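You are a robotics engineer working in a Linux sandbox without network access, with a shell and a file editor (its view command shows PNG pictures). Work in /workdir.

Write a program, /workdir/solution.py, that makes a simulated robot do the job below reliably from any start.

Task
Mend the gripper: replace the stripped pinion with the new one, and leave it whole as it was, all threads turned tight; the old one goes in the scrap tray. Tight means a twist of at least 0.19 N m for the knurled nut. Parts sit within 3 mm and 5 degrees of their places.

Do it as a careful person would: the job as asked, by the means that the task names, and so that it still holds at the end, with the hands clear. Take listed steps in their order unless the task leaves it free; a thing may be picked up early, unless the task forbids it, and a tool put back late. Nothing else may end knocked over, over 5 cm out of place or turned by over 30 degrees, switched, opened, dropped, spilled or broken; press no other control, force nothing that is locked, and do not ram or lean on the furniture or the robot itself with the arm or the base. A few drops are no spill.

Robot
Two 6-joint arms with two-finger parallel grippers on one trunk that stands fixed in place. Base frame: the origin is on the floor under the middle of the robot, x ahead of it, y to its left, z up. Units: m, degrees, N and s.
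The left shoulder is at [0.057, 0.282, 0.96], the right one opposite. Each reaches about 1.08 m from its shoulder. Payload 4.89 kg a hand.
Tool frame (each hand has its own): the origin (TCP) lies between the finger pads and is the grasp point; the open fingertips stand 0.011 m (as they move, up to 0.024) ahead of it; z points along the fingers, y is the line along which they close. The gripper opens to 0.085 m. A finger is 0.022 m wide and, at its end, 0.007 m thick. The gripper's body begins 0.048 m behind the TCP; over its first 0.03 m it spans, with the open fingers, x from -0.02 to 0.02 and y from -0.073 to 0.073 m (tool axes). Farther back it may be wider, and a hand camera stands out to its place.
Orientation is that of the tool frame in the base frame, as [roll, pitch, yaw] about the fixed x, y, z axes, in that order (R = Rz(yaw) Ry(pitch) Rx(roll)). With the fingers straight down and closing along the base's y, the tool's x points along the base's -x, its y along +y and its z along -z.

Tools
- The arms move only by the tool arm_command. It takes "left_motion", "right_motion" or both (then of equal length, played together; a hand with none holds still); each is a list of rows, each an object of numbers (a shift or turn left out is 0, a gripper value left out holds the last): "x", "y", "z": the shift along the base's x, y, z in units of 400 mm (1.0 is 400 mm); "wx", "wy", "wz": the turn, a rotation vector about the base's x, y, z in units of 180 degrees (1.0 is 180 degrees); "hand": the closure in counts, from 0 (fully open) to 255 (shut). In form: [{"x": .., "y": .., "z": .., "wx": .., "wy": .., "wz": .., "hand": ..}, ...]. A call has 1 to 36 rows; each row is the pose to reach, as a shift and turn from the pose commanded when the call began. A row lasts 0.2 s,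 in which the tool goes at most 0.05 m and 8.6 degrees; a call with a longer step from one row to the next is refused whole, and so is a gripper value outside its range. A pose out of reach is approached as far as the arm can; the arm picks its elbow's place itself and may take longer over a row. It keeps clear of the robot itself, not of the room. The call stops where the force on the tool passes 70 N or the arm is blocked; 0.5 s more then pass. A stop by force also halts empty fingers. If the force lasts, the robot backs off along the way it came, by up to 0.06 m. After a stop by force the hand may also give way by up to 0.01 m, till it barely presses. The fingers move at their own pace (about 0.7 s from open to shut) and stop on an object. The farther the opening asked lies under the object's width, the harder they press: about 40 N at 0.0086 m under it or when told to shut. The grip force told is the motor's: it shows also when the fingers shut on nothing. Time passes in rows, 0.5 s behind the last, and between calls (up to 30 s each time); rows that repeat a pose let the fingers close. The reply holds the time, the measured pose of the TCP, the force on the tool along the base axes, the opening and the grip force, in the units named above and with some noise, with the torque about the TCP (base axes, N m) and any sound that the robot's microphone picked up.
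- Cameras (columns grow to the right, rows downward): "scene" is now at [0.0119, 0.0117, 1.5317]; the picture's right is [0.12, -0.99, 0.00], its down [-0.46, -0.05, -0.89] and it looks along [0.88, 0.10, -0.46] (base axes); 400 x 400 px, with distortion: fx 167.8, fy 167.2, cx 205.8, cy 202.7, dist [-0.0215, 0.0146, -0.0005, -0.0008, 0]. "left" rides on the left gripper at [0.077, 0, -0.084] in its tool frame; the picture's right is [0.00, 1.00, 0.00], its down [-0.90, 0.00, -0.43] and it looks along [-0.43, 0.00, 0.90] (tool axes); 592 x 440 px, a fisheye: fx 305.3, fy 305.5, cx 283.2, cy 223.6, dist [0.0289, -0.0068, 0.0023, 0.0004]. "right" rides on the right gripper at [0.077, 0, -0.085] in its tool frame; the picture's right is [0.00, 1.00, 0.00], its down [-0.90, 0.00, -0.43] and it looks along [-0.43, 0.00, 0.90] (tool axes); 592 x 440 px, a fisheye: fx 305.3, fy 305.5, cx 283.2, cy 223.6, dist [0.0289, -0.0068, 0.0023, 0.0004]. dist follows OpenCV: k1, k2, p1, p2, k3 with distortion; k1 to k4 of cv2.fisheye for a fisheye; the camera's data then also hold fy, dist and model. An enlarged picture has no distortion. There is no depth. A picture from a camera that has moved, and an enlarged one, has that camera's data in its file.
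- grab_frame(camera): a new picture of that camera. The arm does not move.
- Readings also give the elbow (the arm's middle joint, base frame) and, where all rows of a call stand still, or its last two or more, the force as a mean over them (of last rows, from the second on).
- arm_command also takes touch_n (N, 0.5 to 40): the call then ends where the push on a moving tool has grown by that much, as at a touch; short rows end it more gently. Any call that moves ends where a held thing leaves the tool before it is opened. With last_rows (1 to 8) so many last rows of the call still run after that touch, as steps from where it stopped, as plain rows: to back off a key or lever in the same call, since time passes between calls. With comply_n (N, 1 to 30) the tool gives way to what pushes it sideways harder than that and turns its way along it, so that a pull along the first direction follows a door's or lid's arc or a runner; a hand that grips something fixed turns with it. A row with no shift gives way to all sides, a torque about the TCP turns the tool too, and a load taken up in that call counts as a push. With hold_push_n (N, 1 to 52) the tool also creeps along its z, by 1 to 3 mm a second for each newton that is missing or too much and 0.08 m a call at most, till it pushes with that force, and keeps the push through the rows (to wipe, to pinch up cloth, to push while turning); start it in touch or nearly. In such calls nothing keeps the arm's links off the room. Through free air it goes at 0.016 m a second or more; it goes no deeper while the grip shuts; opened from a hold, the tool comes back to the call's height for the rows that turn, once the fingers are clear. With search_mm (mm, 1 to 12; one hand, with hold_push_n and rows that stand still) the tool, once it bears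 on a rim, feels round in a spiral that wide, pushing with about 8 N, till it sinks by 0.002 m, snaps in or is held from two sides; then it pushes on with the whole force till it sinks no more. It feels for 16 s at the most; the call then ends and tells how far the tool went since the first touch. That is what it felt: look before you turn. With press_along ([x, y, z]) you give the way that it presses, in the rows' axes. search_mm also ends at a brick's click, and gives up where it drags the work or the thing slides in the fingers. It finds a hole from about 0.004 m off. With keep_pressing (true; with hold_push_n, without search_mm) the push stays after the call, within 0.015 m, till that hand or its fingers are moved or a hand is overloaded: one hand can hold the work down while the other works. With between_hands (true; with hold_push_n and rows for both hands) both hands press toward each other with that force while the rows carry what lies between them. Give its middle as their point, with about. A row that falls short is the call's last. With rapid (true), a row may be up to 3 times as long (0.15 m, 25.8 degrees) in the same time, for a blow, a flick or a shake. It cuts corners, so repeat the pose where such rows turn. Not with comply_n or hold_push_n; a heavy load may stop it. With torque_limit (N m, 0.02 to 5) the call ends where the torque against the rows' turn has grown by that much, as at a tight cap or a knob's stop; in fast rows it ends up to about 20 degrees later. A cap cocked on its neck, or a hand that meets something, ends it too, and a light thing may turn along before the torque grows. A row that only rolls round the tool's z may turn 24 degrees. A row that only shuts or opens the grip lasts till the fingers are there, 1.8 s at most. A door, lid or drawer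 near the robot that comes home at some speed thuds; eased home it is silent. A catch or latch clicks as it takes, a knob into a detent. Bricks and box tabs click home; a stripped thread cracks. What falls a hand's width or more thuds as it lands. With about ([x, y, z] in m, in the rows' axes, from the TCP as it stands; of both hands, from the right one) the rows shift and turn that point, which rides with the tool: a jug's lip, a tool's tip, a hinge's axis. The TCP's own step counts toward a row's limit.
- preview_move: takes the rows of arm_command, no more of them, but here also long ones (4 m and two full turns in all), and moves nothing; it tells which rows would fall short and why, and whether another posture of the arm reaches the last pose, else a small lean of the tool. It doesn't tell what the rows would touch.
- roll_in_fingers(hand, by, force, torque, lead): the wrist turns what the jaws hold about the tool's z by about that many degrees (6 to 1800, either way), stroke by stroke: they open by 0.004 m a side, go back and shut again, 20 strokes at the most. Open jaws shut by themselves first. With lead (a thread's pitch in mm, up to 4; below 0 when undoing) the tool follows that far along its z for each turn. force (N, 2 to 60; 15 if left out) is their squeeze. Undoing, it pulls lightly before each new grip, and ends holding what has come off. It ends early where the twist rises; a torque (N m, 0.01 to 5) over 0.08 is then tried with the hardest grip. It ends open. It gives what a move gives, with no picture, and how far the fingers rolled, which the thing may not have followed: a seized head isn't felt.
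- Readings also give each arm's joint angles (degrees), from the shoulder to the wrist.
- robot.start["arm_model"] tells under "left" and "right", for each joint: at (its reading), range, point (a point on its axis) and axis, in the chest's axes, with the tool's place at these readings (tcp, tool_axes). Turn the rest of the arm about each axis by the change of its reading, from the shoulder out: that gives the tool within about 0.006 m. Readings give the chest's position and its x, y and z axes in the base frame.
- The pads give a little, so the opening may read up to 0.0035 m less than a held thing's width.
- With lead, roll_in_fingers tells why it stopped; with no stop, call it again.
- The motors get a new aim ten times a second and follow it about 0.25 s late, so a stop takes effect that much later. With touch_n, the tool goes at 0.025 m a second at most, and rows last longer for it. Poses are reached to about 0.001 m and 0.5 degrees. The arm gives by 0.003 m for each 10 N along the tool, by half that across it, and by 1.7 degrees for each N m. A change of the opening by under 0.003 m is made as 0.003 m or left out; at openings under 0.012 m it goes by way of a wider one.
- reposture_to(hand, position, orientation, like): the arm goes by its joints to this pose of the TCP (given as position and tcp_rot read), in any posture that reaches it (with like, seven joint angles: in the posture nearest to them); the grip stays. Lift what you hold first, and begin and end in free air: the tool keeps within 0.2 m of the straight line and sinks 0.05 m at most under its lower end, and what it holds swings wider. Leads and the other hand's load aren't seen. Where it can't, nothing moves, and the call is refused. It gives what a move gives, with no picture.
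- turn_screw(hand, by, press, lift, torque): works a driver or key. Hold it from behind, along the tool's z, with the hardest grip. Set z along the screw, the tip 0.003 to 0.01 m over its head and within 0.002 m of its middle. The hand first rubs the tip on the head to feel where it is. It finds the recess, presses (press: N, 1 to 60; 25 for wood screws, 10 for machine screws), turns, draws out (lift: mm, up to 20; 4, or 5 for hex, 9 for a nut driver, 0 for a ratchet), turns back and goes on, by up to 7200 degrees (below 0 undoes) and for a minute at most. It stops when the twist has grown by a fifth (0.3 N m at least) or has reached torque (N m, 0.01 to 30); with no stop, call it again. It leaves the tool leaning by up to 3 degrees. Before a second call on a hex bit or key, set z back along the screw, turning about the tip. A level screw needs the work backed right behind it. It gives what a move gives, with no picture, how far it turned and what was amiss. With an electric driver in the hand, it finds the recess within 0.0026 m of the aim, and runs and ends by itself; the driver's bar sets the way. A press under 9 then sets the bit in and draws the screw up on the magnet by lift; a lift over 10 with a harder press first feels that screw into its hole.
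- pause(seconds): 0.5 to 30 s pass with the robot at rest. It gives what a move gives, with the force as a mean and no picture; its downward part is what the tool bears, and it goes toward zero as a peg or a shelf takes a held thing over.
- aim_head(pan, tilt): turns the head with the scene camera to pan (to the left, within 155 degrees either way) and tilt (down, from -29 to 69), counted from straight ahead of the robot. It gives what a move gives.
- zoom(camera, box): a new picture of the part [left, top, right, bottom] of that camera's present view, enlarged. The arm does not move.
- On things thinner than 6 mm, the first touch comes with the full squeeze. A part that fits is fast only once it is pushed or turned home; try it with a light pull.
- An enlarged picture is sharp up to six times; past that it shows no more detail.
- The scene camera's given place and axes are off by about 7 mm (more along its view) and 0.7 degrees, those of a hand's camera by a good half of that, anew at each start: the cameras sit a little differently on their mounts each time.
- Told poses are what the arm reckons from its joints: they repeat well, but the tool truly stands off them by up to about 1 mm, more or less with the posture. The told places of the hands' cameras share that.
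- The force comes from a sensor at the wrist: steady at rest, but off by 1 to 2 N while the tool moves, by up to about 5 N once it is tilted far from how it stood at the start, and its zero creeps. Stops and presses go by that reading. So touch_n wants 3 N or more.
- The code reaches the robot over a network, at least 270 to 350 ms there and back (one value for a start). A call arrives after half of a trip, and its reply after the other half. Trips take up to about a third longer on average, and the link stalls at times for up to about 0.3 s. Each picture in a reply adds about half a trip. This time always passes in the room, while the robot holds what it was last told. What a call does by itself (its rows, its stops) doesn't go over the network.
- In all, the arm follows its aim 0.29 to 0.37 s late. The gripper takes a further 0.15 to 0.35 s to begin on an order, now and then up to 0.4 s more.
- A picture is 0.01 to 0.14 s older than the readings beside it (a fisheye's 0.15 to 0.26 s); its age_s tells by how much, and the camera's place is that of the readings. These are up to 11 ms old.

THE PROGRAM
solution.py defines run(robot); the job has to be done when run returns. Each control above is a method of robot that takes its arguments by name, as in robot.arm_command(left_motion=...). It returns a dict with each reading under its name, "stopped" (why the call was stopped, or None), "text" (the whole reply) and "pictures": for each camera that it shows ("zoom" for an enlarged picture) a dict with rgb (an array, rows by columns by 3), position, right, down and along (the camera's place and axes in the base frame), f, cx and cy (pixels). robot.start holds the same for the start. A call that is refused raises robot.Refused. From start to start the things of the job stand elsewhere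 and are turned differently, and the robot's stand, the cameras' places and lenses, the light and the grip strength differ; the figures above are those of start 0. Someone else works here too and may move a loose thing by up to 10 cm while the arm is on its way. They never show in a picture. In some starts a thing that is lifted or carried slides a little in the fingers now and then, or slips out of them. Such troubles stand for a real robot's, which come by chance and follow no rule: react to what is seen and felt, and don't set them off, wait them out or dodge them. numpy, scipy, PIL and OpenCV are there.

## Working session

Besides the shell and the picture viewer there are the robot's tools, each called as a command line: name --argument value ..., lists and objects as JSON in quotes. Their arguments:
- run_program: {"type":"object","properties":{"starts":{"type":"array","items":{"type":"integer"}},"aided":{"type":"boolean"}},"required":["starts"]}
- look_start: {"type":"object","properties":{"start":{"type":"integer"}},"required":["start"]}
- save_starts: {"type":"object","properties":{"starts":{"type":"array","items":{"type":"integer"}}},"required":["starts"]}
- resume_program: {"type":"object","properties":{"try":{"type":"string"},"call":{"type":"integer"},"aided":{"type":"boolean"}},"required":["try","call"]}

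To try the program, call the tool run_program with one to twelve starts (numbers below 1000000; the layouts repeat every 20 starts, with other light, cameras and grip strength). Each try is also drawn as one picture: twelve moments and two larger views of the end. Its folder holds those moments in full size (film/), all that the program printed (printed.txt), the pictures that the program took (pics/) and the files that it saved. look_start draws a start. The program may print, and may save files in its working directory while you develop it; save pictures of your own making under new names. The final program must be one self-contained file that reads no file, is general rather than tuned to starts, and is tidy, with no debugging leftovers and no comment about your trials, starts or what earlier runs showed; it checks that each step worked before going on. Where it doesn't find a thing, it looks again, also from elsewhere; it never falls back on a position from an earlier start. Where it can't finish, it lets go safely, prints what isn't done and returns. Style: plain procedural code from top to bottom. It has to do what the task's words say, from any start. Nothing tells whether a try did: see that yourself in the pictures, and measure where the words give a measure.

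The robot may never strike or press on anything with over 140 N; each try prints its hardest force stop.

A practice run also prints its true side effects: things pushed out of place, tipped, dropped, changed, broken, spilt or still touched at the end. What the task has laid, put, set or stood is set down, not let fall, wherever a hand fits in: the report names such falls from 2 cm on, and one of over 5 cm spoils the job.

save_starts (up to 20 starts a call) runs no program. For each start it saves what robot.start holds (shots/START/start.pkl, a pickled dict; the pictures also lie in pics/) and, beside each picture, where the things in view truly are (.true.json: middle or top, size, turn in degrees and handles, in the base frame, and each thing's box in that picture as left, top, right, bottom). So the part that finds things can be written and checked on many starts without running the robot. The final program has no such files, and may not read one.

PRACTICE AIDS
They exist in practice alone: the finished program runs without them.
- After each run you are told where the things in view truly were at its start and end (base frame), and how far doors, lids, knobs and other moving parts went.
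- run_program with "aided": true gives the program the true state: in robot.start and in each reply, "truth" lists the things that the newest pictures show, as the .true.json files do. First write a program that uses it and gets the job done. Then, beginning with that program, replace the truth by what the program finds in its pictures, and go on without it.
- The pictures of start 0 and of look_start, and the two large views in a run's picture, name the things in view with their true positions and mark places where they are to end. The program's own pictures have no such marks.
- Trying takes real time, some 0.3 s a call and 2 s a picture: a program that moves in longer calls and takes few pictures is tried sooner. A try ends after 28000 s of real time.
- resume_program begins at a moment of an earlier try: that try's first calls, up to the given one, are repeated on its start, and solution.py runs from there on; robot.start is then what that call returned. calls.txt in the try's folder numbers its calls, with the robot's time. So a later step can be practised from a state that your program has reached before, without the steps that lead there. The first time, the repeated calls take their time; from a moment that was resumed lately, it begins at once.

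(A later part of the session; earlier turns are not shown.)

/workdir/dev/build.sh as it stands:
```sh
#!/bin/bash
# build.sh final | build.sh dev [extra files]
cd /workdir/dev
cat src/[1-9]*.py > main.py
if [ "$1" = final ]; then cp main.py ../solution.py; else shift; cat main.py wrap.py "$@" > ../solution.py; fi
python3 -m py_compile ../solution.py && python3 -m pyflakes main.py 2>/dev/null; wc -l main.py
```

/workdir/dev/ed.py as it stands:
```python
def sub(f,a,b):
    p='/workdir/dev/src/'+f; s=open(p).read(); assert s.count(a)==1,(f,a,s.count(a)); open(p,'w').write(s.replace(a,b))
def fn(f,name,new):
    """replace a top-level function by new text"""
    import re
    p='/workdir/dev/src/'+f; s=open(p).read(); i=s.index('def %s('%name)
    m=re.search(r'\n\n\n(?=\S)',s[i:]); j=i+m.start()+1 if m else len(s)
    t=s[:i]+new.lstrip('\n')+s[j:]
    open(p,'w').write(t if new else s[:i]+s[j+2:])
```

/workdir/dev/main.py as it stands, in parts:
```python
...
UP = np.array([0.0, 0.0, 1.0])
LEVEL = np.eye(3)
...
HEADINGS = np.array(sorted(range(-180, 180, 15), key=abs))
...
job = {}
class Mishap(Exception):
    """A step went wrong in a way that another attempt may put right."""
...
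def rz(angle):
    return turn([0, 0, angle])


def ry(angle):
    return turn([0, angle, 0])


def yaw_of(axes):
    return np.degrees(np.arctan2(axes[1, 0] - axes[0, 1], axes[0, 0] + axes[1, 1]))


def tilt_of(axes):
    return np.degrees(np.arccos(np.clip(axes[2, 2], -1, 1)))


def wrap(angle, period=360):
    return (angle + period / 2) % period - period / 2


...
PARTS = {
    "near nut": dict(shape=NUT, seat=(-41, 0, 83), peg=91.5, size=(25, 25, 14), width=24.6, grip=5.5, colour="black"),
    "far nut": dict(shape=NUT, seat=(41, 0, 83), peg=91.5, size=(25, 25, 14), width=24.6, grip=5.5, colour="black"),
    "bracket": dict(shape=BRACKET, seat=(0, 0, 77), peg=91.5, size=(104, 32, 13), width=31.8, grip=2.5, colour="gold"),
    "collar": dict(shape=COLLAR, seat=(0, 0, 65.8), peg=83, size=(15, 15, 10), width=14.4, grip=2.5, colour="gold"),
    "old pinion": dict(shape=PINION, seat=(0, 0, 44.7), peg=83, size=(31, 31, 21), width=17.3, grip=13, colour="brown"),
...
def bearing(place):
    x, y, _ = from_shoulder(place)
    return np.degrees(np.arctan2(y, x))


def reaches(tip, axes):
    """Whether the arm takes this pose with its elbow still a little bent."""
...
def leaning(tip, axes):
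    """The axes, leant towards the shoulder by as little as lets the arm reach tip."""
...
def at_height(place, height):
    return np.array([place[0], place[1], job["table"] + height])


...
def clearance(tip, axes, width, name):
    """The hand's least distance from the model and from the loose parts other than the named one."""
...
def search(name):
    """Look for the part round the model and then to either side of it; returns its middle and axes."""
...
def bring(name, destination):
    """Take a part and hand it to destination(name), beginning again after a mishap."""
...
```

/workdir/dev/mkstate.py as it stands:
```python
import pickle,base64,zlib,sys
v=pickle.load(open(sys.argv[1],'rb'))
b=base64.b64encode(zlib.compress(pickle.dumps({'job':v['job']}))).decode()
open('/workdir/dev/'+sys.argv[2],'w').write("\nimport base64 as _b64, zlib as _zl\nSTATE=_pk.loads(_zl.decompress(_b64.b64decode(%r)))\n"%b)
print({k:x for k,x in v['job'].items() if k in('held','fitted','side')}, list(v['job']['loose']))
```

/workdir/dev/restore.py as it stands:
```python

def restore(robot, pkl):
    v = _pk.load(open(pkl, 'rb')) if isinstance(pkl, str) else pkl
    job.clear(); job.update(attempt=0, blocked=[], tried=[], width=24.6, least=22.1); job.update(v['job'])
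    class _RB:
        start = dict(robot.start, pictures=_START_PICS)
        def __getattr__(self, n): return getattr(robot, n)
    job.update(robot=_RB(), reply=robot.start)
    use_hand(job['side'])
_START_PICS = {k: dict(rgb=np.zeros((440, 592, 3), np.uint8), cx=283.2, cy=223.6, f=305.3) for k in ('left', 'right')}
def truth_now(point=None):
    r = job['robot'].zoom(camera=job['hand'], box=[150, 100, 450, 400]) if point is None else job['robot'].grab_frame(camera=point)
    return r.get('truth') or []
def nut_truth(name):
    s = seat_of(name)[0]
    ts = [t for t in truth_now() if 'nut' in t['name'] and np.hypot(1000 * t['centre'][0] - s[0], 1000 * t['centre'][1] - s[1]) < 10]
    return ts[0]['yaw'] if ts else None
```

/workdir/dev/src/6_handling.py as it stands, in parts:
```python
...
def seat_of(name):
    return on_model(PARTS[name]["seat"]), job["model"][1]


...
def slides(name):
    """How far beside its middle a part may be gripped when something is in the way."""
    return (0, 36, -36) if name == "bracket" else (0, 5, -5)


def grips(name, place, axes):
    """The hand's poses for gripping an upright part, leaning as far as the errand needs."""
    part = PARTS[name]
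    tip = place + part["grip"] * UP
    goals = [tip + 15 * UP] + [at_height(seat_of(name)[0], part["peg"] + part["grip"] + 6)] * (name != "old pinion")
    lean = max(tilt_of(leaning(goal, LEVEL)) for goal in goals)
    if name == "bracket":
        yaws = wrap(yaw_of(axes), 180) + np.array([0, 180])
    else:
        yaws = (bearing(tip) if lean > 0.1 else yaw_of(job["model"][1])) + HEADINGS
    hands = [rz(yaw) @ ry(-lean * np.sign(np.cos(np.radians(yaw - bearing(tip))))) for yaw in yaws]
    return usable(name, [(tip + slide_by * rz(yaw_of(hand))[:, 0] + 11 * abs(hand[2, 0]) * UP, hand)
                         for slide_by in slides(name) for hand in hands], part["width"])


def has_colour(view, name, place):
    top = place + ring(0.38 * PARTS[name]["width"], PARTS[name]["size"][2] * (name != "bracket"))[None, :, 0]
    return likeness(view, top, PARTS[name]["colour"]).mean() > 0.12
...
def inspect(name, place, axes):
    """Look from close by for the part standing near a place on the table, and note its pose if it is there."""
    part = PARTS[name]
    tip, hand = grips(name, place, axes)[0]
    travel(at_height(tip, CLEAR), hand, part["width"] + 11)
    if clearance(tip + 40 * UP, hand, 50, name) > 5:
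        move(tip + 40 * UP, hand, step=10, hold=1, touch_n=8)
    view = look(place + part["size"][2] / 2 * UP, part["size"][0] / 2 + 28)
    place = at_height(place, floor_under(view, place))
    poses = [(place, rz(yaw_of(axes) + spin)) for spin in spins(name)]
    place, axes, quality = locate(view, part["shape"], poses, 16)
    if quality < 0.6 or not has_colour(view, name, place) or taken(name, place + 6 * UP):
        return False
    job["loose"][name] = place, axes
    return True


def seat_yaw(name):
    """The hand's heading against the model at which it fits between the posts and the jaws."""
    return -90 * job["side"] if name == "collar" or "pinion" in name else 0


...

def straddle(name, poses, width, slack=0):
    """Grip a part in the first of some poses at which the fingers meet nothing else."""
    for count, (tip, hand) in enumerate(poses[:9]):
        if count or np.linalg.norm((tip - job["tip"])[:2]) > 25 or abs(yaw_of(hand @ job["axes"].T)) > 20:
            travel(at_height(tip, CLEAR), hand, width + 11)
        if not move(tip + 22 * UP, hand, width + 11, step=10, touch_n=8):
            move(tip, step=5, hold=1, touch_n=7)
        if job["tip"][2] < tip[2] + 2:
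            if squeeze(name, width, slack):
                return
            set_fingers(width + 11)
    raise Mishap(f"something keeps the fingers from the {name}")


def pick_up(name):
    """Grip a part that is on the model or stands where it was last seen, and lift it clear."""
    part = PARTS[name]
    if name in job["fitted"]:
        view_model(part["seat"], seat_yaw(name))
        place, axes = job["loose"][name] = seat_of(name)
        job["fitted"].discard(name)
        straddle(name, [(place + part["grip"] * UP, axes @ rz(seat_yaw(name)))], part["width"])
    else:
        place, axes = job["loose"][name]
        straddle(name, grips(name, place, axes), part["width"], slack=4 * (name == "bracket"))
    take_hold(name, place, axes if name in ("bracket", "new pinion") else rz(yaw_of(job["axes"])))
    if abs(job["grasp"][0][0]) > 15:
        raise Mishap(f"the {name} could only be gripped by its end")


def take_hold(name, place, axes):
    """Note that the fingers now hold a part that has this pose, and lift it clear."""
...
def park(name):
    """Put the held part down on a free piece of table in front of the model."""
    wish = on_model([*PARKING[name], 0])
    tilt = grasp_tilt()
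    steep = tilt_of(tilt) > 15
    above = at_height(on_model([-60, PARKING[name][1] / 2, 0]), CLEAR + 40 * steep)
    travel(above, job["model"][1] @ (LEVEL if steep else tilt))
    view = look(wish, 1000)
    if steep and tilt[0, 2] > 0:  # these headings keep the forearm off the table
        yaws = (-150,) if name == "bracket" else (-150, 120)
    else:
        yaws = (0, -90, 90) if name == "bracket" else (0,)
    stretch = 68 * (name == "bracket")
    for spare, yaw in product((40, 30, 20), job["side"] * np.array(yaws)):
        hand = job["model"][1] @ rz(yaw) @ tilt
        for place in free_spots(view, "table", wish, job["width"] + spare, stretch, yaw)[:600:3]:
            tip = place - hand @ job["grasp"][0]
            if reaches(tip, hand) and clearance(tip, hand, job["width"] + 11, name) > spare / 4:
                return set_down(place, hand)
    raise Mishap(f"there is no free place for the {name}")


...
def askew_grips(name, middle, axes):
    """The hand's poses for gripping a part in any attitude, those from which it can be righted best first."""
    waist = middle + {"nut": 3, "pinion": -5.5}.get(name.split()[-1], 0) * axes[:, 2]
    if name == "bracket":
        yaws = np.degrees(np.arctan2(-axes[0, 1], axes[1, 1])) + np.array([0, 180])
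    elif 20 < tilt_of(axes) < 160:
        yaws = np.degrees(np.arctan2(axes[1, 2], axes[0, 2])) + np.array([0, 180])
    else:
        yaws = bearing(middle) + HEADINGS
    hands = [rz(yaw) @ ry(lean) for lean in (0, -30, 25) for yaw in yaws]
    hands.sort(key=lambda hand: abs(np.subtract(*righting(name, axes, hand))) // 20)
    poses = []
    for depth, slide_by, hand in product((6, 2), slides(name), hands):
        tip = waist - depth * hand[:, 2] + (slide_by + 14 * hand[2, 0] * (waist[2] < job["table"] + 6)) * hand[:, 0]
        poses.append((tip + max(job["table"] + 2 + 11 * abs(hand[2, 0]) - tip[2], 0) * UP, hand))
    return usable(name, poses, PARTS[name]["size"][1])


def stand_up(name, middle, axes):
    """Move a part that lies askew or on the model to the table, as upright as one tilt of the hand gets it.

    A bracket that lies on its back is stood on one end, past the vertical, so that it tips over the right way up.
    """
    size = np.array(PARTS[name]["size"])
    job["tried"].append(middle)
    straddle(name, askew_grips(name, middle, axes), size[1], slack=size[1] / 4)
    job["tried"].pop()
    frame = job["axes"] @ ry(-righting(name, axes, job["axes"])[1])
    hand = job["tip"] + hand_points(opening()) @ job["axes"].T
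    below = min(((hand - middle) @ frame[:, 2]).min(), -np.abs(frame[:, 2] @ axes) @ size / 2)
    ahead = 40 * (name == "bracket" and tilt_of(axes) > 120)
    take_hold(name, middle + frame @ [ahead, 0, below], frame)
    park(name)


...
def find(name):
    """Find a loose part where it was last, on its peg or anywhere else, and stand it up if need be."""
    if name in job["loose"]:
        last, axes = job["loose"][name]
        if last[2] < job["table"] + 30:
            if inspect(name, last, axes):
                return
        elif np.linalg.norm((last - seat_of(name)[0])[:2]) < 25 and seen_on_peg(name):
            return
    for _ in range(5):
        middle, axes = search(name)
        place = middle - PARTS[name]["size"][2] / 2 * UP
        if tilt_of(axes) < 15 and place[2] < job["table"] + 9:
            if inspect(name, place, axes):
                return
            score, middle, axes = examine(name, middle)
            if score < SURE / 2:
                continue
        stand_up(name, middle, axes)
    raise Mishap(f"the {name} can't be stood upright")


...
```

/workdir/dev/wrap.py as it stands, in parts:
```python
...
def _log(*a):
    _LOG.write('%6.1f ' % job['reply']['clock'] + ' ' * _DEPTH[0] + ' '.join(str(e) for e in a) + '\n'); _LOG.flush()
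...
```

```bash
cd /workdir/dev; cat > /tmp/e.py <<'EOF'
import sys; sys.path.insert(0,'/workdir/dev')
from ed import *
F='6_handling.py'
fn(F,'usable','''
def usable(name, holds):
    """The holds that the arm reaches with the hand clear of known things, the roomy ones first and no two alike.

    A hold is the hand's place and axes and the width of what it grips.
    """
    rooms = [(clearance(tip, hand, width + 11, name), tip, hand, width) for tip, hand, width in holds
             if -160 <= yaw_of(hand) * job["side"] <= 130 and reaches(tip, hand)]
    chosen = []
    for room, tip, hand, width in sorted(rooms, key=lambda entry: -min(entry[0] // 2, 2)):
        if room > 0 and all(np.linalg.norm((tip - other)[:2]) > 4 or abs(hand[:, 1] @ axes[:, 1]) < 0.9
                            for other, axes, _ in chosen):
            chosen.append((tip, hand, width))
    if not chosen:
        raise Mishap(f"there is no room to grip the {name}")
    return chosen
''')
fn(F,'grips','''
def grips(name, place, axes):
    """The holds on an upright part, leaning as far as the errand needs."""
    part = PARTS[name]
    tip = place + part["grip"] * UP
    goals = [tip + 15 * UP] + [at_height(seat_of(name)[0], part["peg"] + part["grip"] + 6)] * (name != "old pinion")
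    lean = max(tilt_of(leaning(goal, LEVEL)) for goal in goals)
    offsets = [((slide_by, 0, 0), part["width"]) for slide_by in slides(name)]
    if name == "bracket":  # close to a wall it is pinched by its free flange
        offsets[1:1] = [((0, aside, 5), 2.5) for aside in (14.8, -14.8)]
        yaws = wrap(yaw_of(axes), 180) + np.array([0, 180])
    else:
        yaws = (bearing(tip) if lean > 0.1 else yaw_of(job["model"][1])) + HEADINGS
    hands = [rz(yaw) @ ry(-lean * np.sign(np.cos(np.radians(yaw - bearing(tip))))) for yaw in yaws]
    return usable(name, [(tip + rz(yaw_of(hand)) @ offset + 11 * abs(hand[2, 0]) * UP, hand, width)
                         for offset, width in offsets for hand in hands])
''')
sub(F,'''    tip, hand = grips(name, place, axes)[0]
''','''    tip, hand, _ = grips(name, place, axes)[0]
''')
sub(F,'''def straddle(name, poses, width, slack=0):
    """Grip a part in the first of some poses at which the fingers meet nothing else."""
    for count, (tip, hand) in enumerate(poses[:9]):
''','''def straddle(name, holds, slack=0):
    """Grip a part by the first of some holds at which the fingers meet nothing else."""
    for count, (tip, hand, width) in enumerate(holds[:9]):
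''')
sub(F,'''axes @ rz(seat_yaw(name)))], part["width"])
''','''axes @ rz(seat_yaw(name)), part["width"])])
''')
sub(F,'''        straddle(name, grips(name, place, axes), part["width"], slack=4 * (name == "bracket"))
    take_hold(name, place, axes if name in ("bracket", "new pinion") else rz(yaw_of(job["axes"])))
    if abs(job["grasp"][0][0]) > 15:
        raise Mishap(f"the {name} could only be gripped by its end")
''','''        straddle(name, grips(name, place, axes), slack=4 * (name == "bracket"))
    off_centre = np.linalg.norm((job["tip"] - place)[:2])
    take_hold(name, place, axes if name in ("bracket", "new pinion") else rz(yaw_of(job["axes"])))
    if off_centre > 10:
        raise Mishap(f"the {name} lay hemmed in and could only be gripped off its middle")
''')
sub(F,'''wish, job["width"] + spare, stretch, yaw)''','''wish, PARTS[name]["size"][1] + spare, stretch, yaw)''')
sub(F,'''    """The hand's poses for gripping a part in any attitude, those from which it can be righted best first."""''',
 '''    """The holds on a part in any attitude, those from which it can be righted best first."""''')
sub(F,'''    poses = []
    for depth, slide_by''','''    holds = []
    for depth, slide_by''')
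sub(F,'''        poses.append((tip + max(job["table"] + 2 + 11 * abs(hand[2, 0]) - tip[2], 0) * UP, hand))
    return usable(name, poses, PARTS[name]["size"][1])
''','''        tip[2] = max(tip[2], job["table"] + 2 + 11 * abs(hand[2, 0]))
        holds.append((tip, hand, PARTS[name]["size"][1]))
    return usable(name, holds)
''')
sub(F,'''askew_grips(name, middle, axes), size[1], slack=size[1] / 4)''','''askew_grips(name, middle, axes), slack=size[1] / 4)''')
EOF
python3 /tmp/e.py && python3 mkstate.py ../runs/035_start219/v043_inspect.pkl state219.py && cat > x7.py <<'EOF'
def run(robot):
    restore(robot, STATE)
    try:
        job['loose']['bracket'] = np.array([647.9, 236.3, 740.1]), rz(-90)
        bring('bracket', fit_part)
        print('done')
    except Exception:
        _log(_tb.format_exc()); print(_tb.format_exc()[-900:])
EOF
./build.sh dev restore.py state219.py x7.py; awk '$2>=546 && $2<549' ../runs/035_start219/calls.txt
```

```text
{'held': None, 'fitted': {'collar', 'new pinion'}, 'side': 1} ['near nut', 'far nut', 'bracket', 'old pinion']
1365 main.py
236 546.5 s arm_command
237 546.8 s zoom
238 548.9 s arm_command
```

resume_program --try "035_start219" --call 237 --aided true

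```text
start 219: the program ran to its end; ended at 646 s after 48 calls; force stops 0; side effects: none; picture: runs/036_start219/film.png
truly, at the start (base frame, m): rack jaw middle [0.734, 0.06, 0.817], turned -90.0 degrees; rack jaw middle [0.72, 0.04, 0.817], turned 90.0 degrees; new pinion middle [0.71, -0.131, 0.754], turned -78.0 degrees; shaft bracket middle [0.727, 0.05, 0.823], turned -90.0 degrees; knurled nut middle [0.686, 0.05, 0.83], turned -90.0 degrees; knurled nut middle [0.768, 0.05, 0.83], turned -90.0 degrees; stripped pinion middle [0.727, 0.049, 0.795], turned 0.0 degrees; grip scrap top [0.727, 0.24, 0.744], turned -90.0 degrees; motor driver middle [0.672, 0.425, 0.758], turned -90.0 degrees; range sensor middle [0.742, 0.38, 0.763], turned -90.0 degrees; control board middle [0.687, 0.495, 0.758], turned -90.0 degrees; beacon middle [0.757, 0.47, 0.762], turned -90.0 degrees; module board middle [0.757, 0.47, 0.744], turned -90.0 degrees; battery pack middle [0.692, 0.57, 0.758], turned -90.0 degrees; rover wheel middle [0.832, 0.377, 0.756], turned -90.0 degrees; scrap tray middle [0.727, 0.24, 0.749], turned -90.0 degrees
truly, at the end (base frame, m): rack jaw middle [0.734, 0.06, 0.817], turned -90.0 degrees; rack jaw middle [0.72, 0.04, 0.817], turned 90.0 degrees; new pinion middle [0.727, 0.05, 0.795], turned -155.0 degrees; shaft bracket middle [0.726, 0.05, 0.823], turned -90.0 degrees; knurled nut middle [0.629, 0.002, 0.747], turned 174.0 degrees; knurled nut middle [0.629, 0.061, 0.747], turned 136.0 degrees; stripped pinion middle [0.719, 0.231, 0.754], turned 75.0 degrees; grip scrap top [0.727, 0.24, 0.744], turned -90.0 degrees; gripper body middle [0.727, 0.05, 0.785], turned -90.0 degrees; leaflet middle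 [0.927, 0.029, 0.873], turned -80.0 degrees; spares tray middle [0.71, -0.131, 0.749], turned -78.0 degrees; scrap tray middle [0.727, 0.24, 0.749], turned -90.0 degrees; planet gear middle [0.757, -0.267, 0.755], turned -90.0 degrees; planet gear middle [0.677, -0.267, 0.755], turned -90.0 degrees; range sensor middle [0.742, 0.38, 0.763], turned -90.0 degrees; planet gear middle [0.837, -0.267, 0.755], turned -90.0 degrees
Trying again: the bracket lay hemmed in and could only be gripped off its middle.
done
```

```bash
cd /workdir; grep -E "straddle|squeeze|set_down|T shaft" runs/036_start219/log.txt | sed -E 's/ +/ /g; s/, /,/g' | cut -c1-140 | head -24; cat dev/x3.py | head -30
```

```text
 554.9 T shaft bracket [648,237,746] yaw -180.0 tilt 0
 554.9 > straddle(bracket,(([647.83,236.44,742.6],R(-89.8,0.0),31.8),([662.63,236.5,747.6],R(-89.8,0.0),2.5),([633.03,236.37,747.6],R(90.2,0
 557.4 . straddle 2 [648.2,236.4,764.9] e [0.3,-0.0,0.3] R(-89.6,0.3) j6 -85 F [0.4,-1.0,0.7] Tz 0.01 w 42.0 g 0.1 
 559.3 . straddle 6 [649.0,236.4,756.3] e [1.1,-0.1,13.7] R(-89.6,0.4) j6 -85 F [0.9,-0.1,2.8] Tz -0.01 w 42.5 g 0.9 stopped in row 5 (left 
 568.1 . straddle 11 [661.7,236.1,768.6] e [-0.9,-0.4,-1.0] R(-89.6,0.4) j6 -85 F [-0.2,-1.0,0.1] Tz 0.01 w 14.0 g 0.1 
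 569.9 . straddle 6 [661.8,236.3,758.5] e [-0.8,-0.2,10.9] R(-89.6,0.2) j6 -85 F [0.6,-0.3,1.7] Tz 0.01 w 14.0 g 0.5 stopped in row 5 (left 
 580.8 . straddle 11 [632.7,236.3,769.0] e [-0.3,-0.1,-0.6] R(90.0,0.2) j6 95 F [0.5,-0.4,0.0] Tz 0.02 w 14.0 g 0.1 
 582.9 . straddle 6 [633.0,236.4,747.2] e [0.0,0.0,-0.4] R(90.0,0.2) j6 95 F [0.0,-0.9,0.8] Tz 0.01 w 14.0 g 0.1 
 584.6 . squeeze 2 [633.0,236.5,747.3] e [0.0,0.1,-0.3] R(90.0,0.1) j6 95 F [0.02,-0.77,0.78] Tz 0.01 w 2.5 g 42.9 
 591.5 T shaft bracket [667,86,874] yaw 90.0 tilt 0
 591.5 > set_down([601.6,150.81,740.1],R(-90.4,0.0))
 601.6 . set_down 13 [615.9,150.9,750.8] e [-0.5,0.2,-0.8] R(-90.5,0.3) j6 -77 F [-0.4,-0.7,0.0] Tz 0.01 w 2.5 g 42.9 
 603.4 . set_down 7 [616.3,150.7,747.4] e [-0.1,-0.0,4.8] R(-90.6,0.2) j6 -77 F [-0.7,0.4,1.2] Tz 0.01 w 2.5 g 43.1 stopped in row 5 (left h
 605.0 . set_down 1 [616.3,150.7,747.4] e [0.0,0.0,0.0] R(-90.6,0.2) j6 -77 F [-0.66,-0.03,0.99] Tz 0.02 w 14.0 g 0.1 
 606.5 . set_down 3 [615.9,150.9,772.3] e [-0.4,0.2,-0.1] R(-90.6,0.2) j6 -77 F [0.1,0.0,-0.3] Tz -0.02 w 14.0 g 0.0 
 617.0 T shaft bracket [601,151,746] yaw -1.0 tilt 0
 617.0 > straddle(bracket,(([601.0,151.0,742.6],R(89.0,0.0),31.8),([586.2,151.25,747.6],R(89.0,0.0),2.5),([615.79,150.74,747.6],R(-91.0,0.0)
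 619.5 . straddle 2 [600.7,152.1,764.6] e [-0.3,1.1,0.0] R(88.9,0.1) j6 102 F [0.2,-0.1,1.0] Tz 0.01 w 42.8 g 0.0 
 621.8 . straddle 6 [600.8,152.1,742.8] e [-0.2,1.1,0.2] R(88.9,0.1) j6 102 F [0.0,-0.1,0.8] Tz 0.02 w 42.8 g 0.0 
 623.7 . squeeze 2 [600.8,152.1,743.1] e [-0.2,1.1,0.5] R(88.9,0.1) j6 102 F [0.08,-0.12,0.9] Tz 0.01 w 32.0 g 40.7 
 629.3 T shaft bracket [726,50,878] yaw -90.0 tilt 0
 629.3 T shaft bracket [726,50,878] yaw -90.0 tilt 0
 644.7 T shaft bracket [726,50,823] yaw -90.0 tilt 0
 644.7 T shaft bracket [726,50,823] yaw -90.0 tilt 0
def run(robot):
    restore(robot, STATE)
    try:
        for k in range(3):
            try:
                _log('THROW', NAME, '(-)'); find(NAME); print('ok at', job['reply']['clock']); break
            except Mishap as e:
                print(e); recover()
    except Exception:
        _log(_tb.format_exc()); print(_tb.format_exc()[-900:])
NAME = 'bracket'
```

```bash
cd /workdir/dev; cat > moves.py <<'EOF'
import re,sys,glob,numpy as np
for pat in sys.argv[1:]:
  for f in sorted(glob.glob('/workdir/runs/%s*/log.txt'%pat)):
    run=f.split('/')[-2].replace('start',''); L=open(f).read()
    m=re.search(r'T gripper body \[(-?\d+), (-?\d+)',L)
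    if not m: continue
    G=np.array([int(m.group(1)),int(m.group(2))])
    out=[]
    for m in re.finditer(r'> inspect\(([a-z ]+),\[([-\d.]+),([-\d.]+)[^\n]*\n(?:(?!> inspect)[^\n]*\n){1,30}?[^\n]*< inspect = False\n[^\n]*> search[^\n]*\n(?:[^\n]*\n){1,400}?[^\n]*< search = \(\[([-\d.]+),([-\d.]+),([-\d.]+)\],(R\([^)]*\))',L):
        a=np.array([float(m.group(2)),float(m.group(3))])-G; b=np.array([float(m.group(4)),float(m.group(5))])-G
        out.append('%s %s>%s z%.0f%s'%(m.group(1),a.round().astype(int).tolist(),b.round().astype(int).tolist(),float(m.group(6))-740,m.group(7) if m.group(1)=='bracket' else ''))
    if out: print(run,'; '.join(out).replace(', ',','))
EOF
python3 moves.py 02 031 032 035 | paste - - 
```

```text
023_110 bracket [-112,186]>[-106,188] z14R(41.7,19.8)	024_110 bracket [-102,-98]>[-99,-98] z5R(-30.0,178.5)
025_110 bracket [-102,-98]>[-116,-88] z14R(-29.9,5.2)	029_40 new pinion [-65,-147]>[-49,-180] z16
029_45 collar [-77,71]>[-37,104] z6	029_56 far nut [-99,10]>[-105,109] z6
031_63 bracket [-124,98]>[-91,177] z7R(-88.0,1.5)	031_69 bracket [-120,103]>[-97,190] z6R(-95.0,3.4)
032_73 far nut [-97,11]>[-106,102] z5	032_74 collar [-71,100]>[-79,190] z6
035_218 far nut [-98,9]>[-93,106] z6	035_219 bracket [-123,101]>[-79,187] z7R(-90.0,1.5)
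```

```bash
cd /workdir/dev; cat > /tmp/e.py <<'EOF'
import sys; sys.path.insert(0,'/workdir/dev')
from ed import *
F='6_handling.py'
fn(F,'grips','''
def grips(name, place, axes):
    """The holds on an upright part, leaning as far as the errand needs."""
    part = PARTS[name]
    tip = place + part["grip"] * UP
    goals = [tip + 15 * UP] + [at_height(seat_of(name)[0], part["peg"] + part["grip"] + 6)] * (name != "old pinion")
    lean = max(tilt_of(leaning(goal, LEVEL)) for goal in goals)
    offsets = [((slide_by, 0, 0), part["width"]) for slide_by in slides(name)]
    if name == "bracket":  # close to a wall it is pinched by its free flange; turning it end for end comes last
        offsets[1:1] = [((0, aside, 5), 2.5) for aside in (14.8, -14.8)]
        choices = [(yaw_of(axes) + yaw, *offset) for yaw in (0, 180) for offset in offsets]
    else:
        heading = bearing(tip) if lean > 0.1 else yaw_of(job["model"][1])
        choices = [(heading + yaw, *offset) for offset in offsets for yaw in HEADINGS]
    holds = []
    for yaw, offset, width in choices:
        hand = rz(yaw) @ ry(-lean * np.sign(np.cos(np.radians(yaw - bearing(tip)))))
        holds.append((tip + rz(yaw) @ offset + 11 * abs(hand[2, 0]) * UP, hand, width))
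    return usable(name, holds)
''')
sub(F,'''        if tilt_of(axes) < 15 and place[2] < job["table"] + 9:
            if inspect(name, place, axes):
''','''        if tilt_of(axes) < 15 and place[2] < job["table"] + 9:
            if axes[:, 0] @ job["loose"].get(name, job["model"])[1][:, 0] < 0:
                axes = axes @ rz(180)  # its ends look alike, so it is taken to point as it did before
            if inspect(name, place, axes):
''')
EOF
python3 /tmp/e.py; ./build.sh dev; grep -h "> set_down" ../runs/03[25]*/log.txt | grep -o "R([-0-9]*" | sort | uniq -c | sort -rn | head -20
```

```text
1370 main.py
     49 R(-0
     30 R(0
      9 R(-90
      5 R(-13
      4 R(-89
      4 R(-15
      3 R(31
      2 R(90
      2 R(89
      2 R(42
      2 R(-16
      2 R(-14
      2 R(-11
      1 R(41
      1 R(40
      1 R(32
      1 R(-12
```

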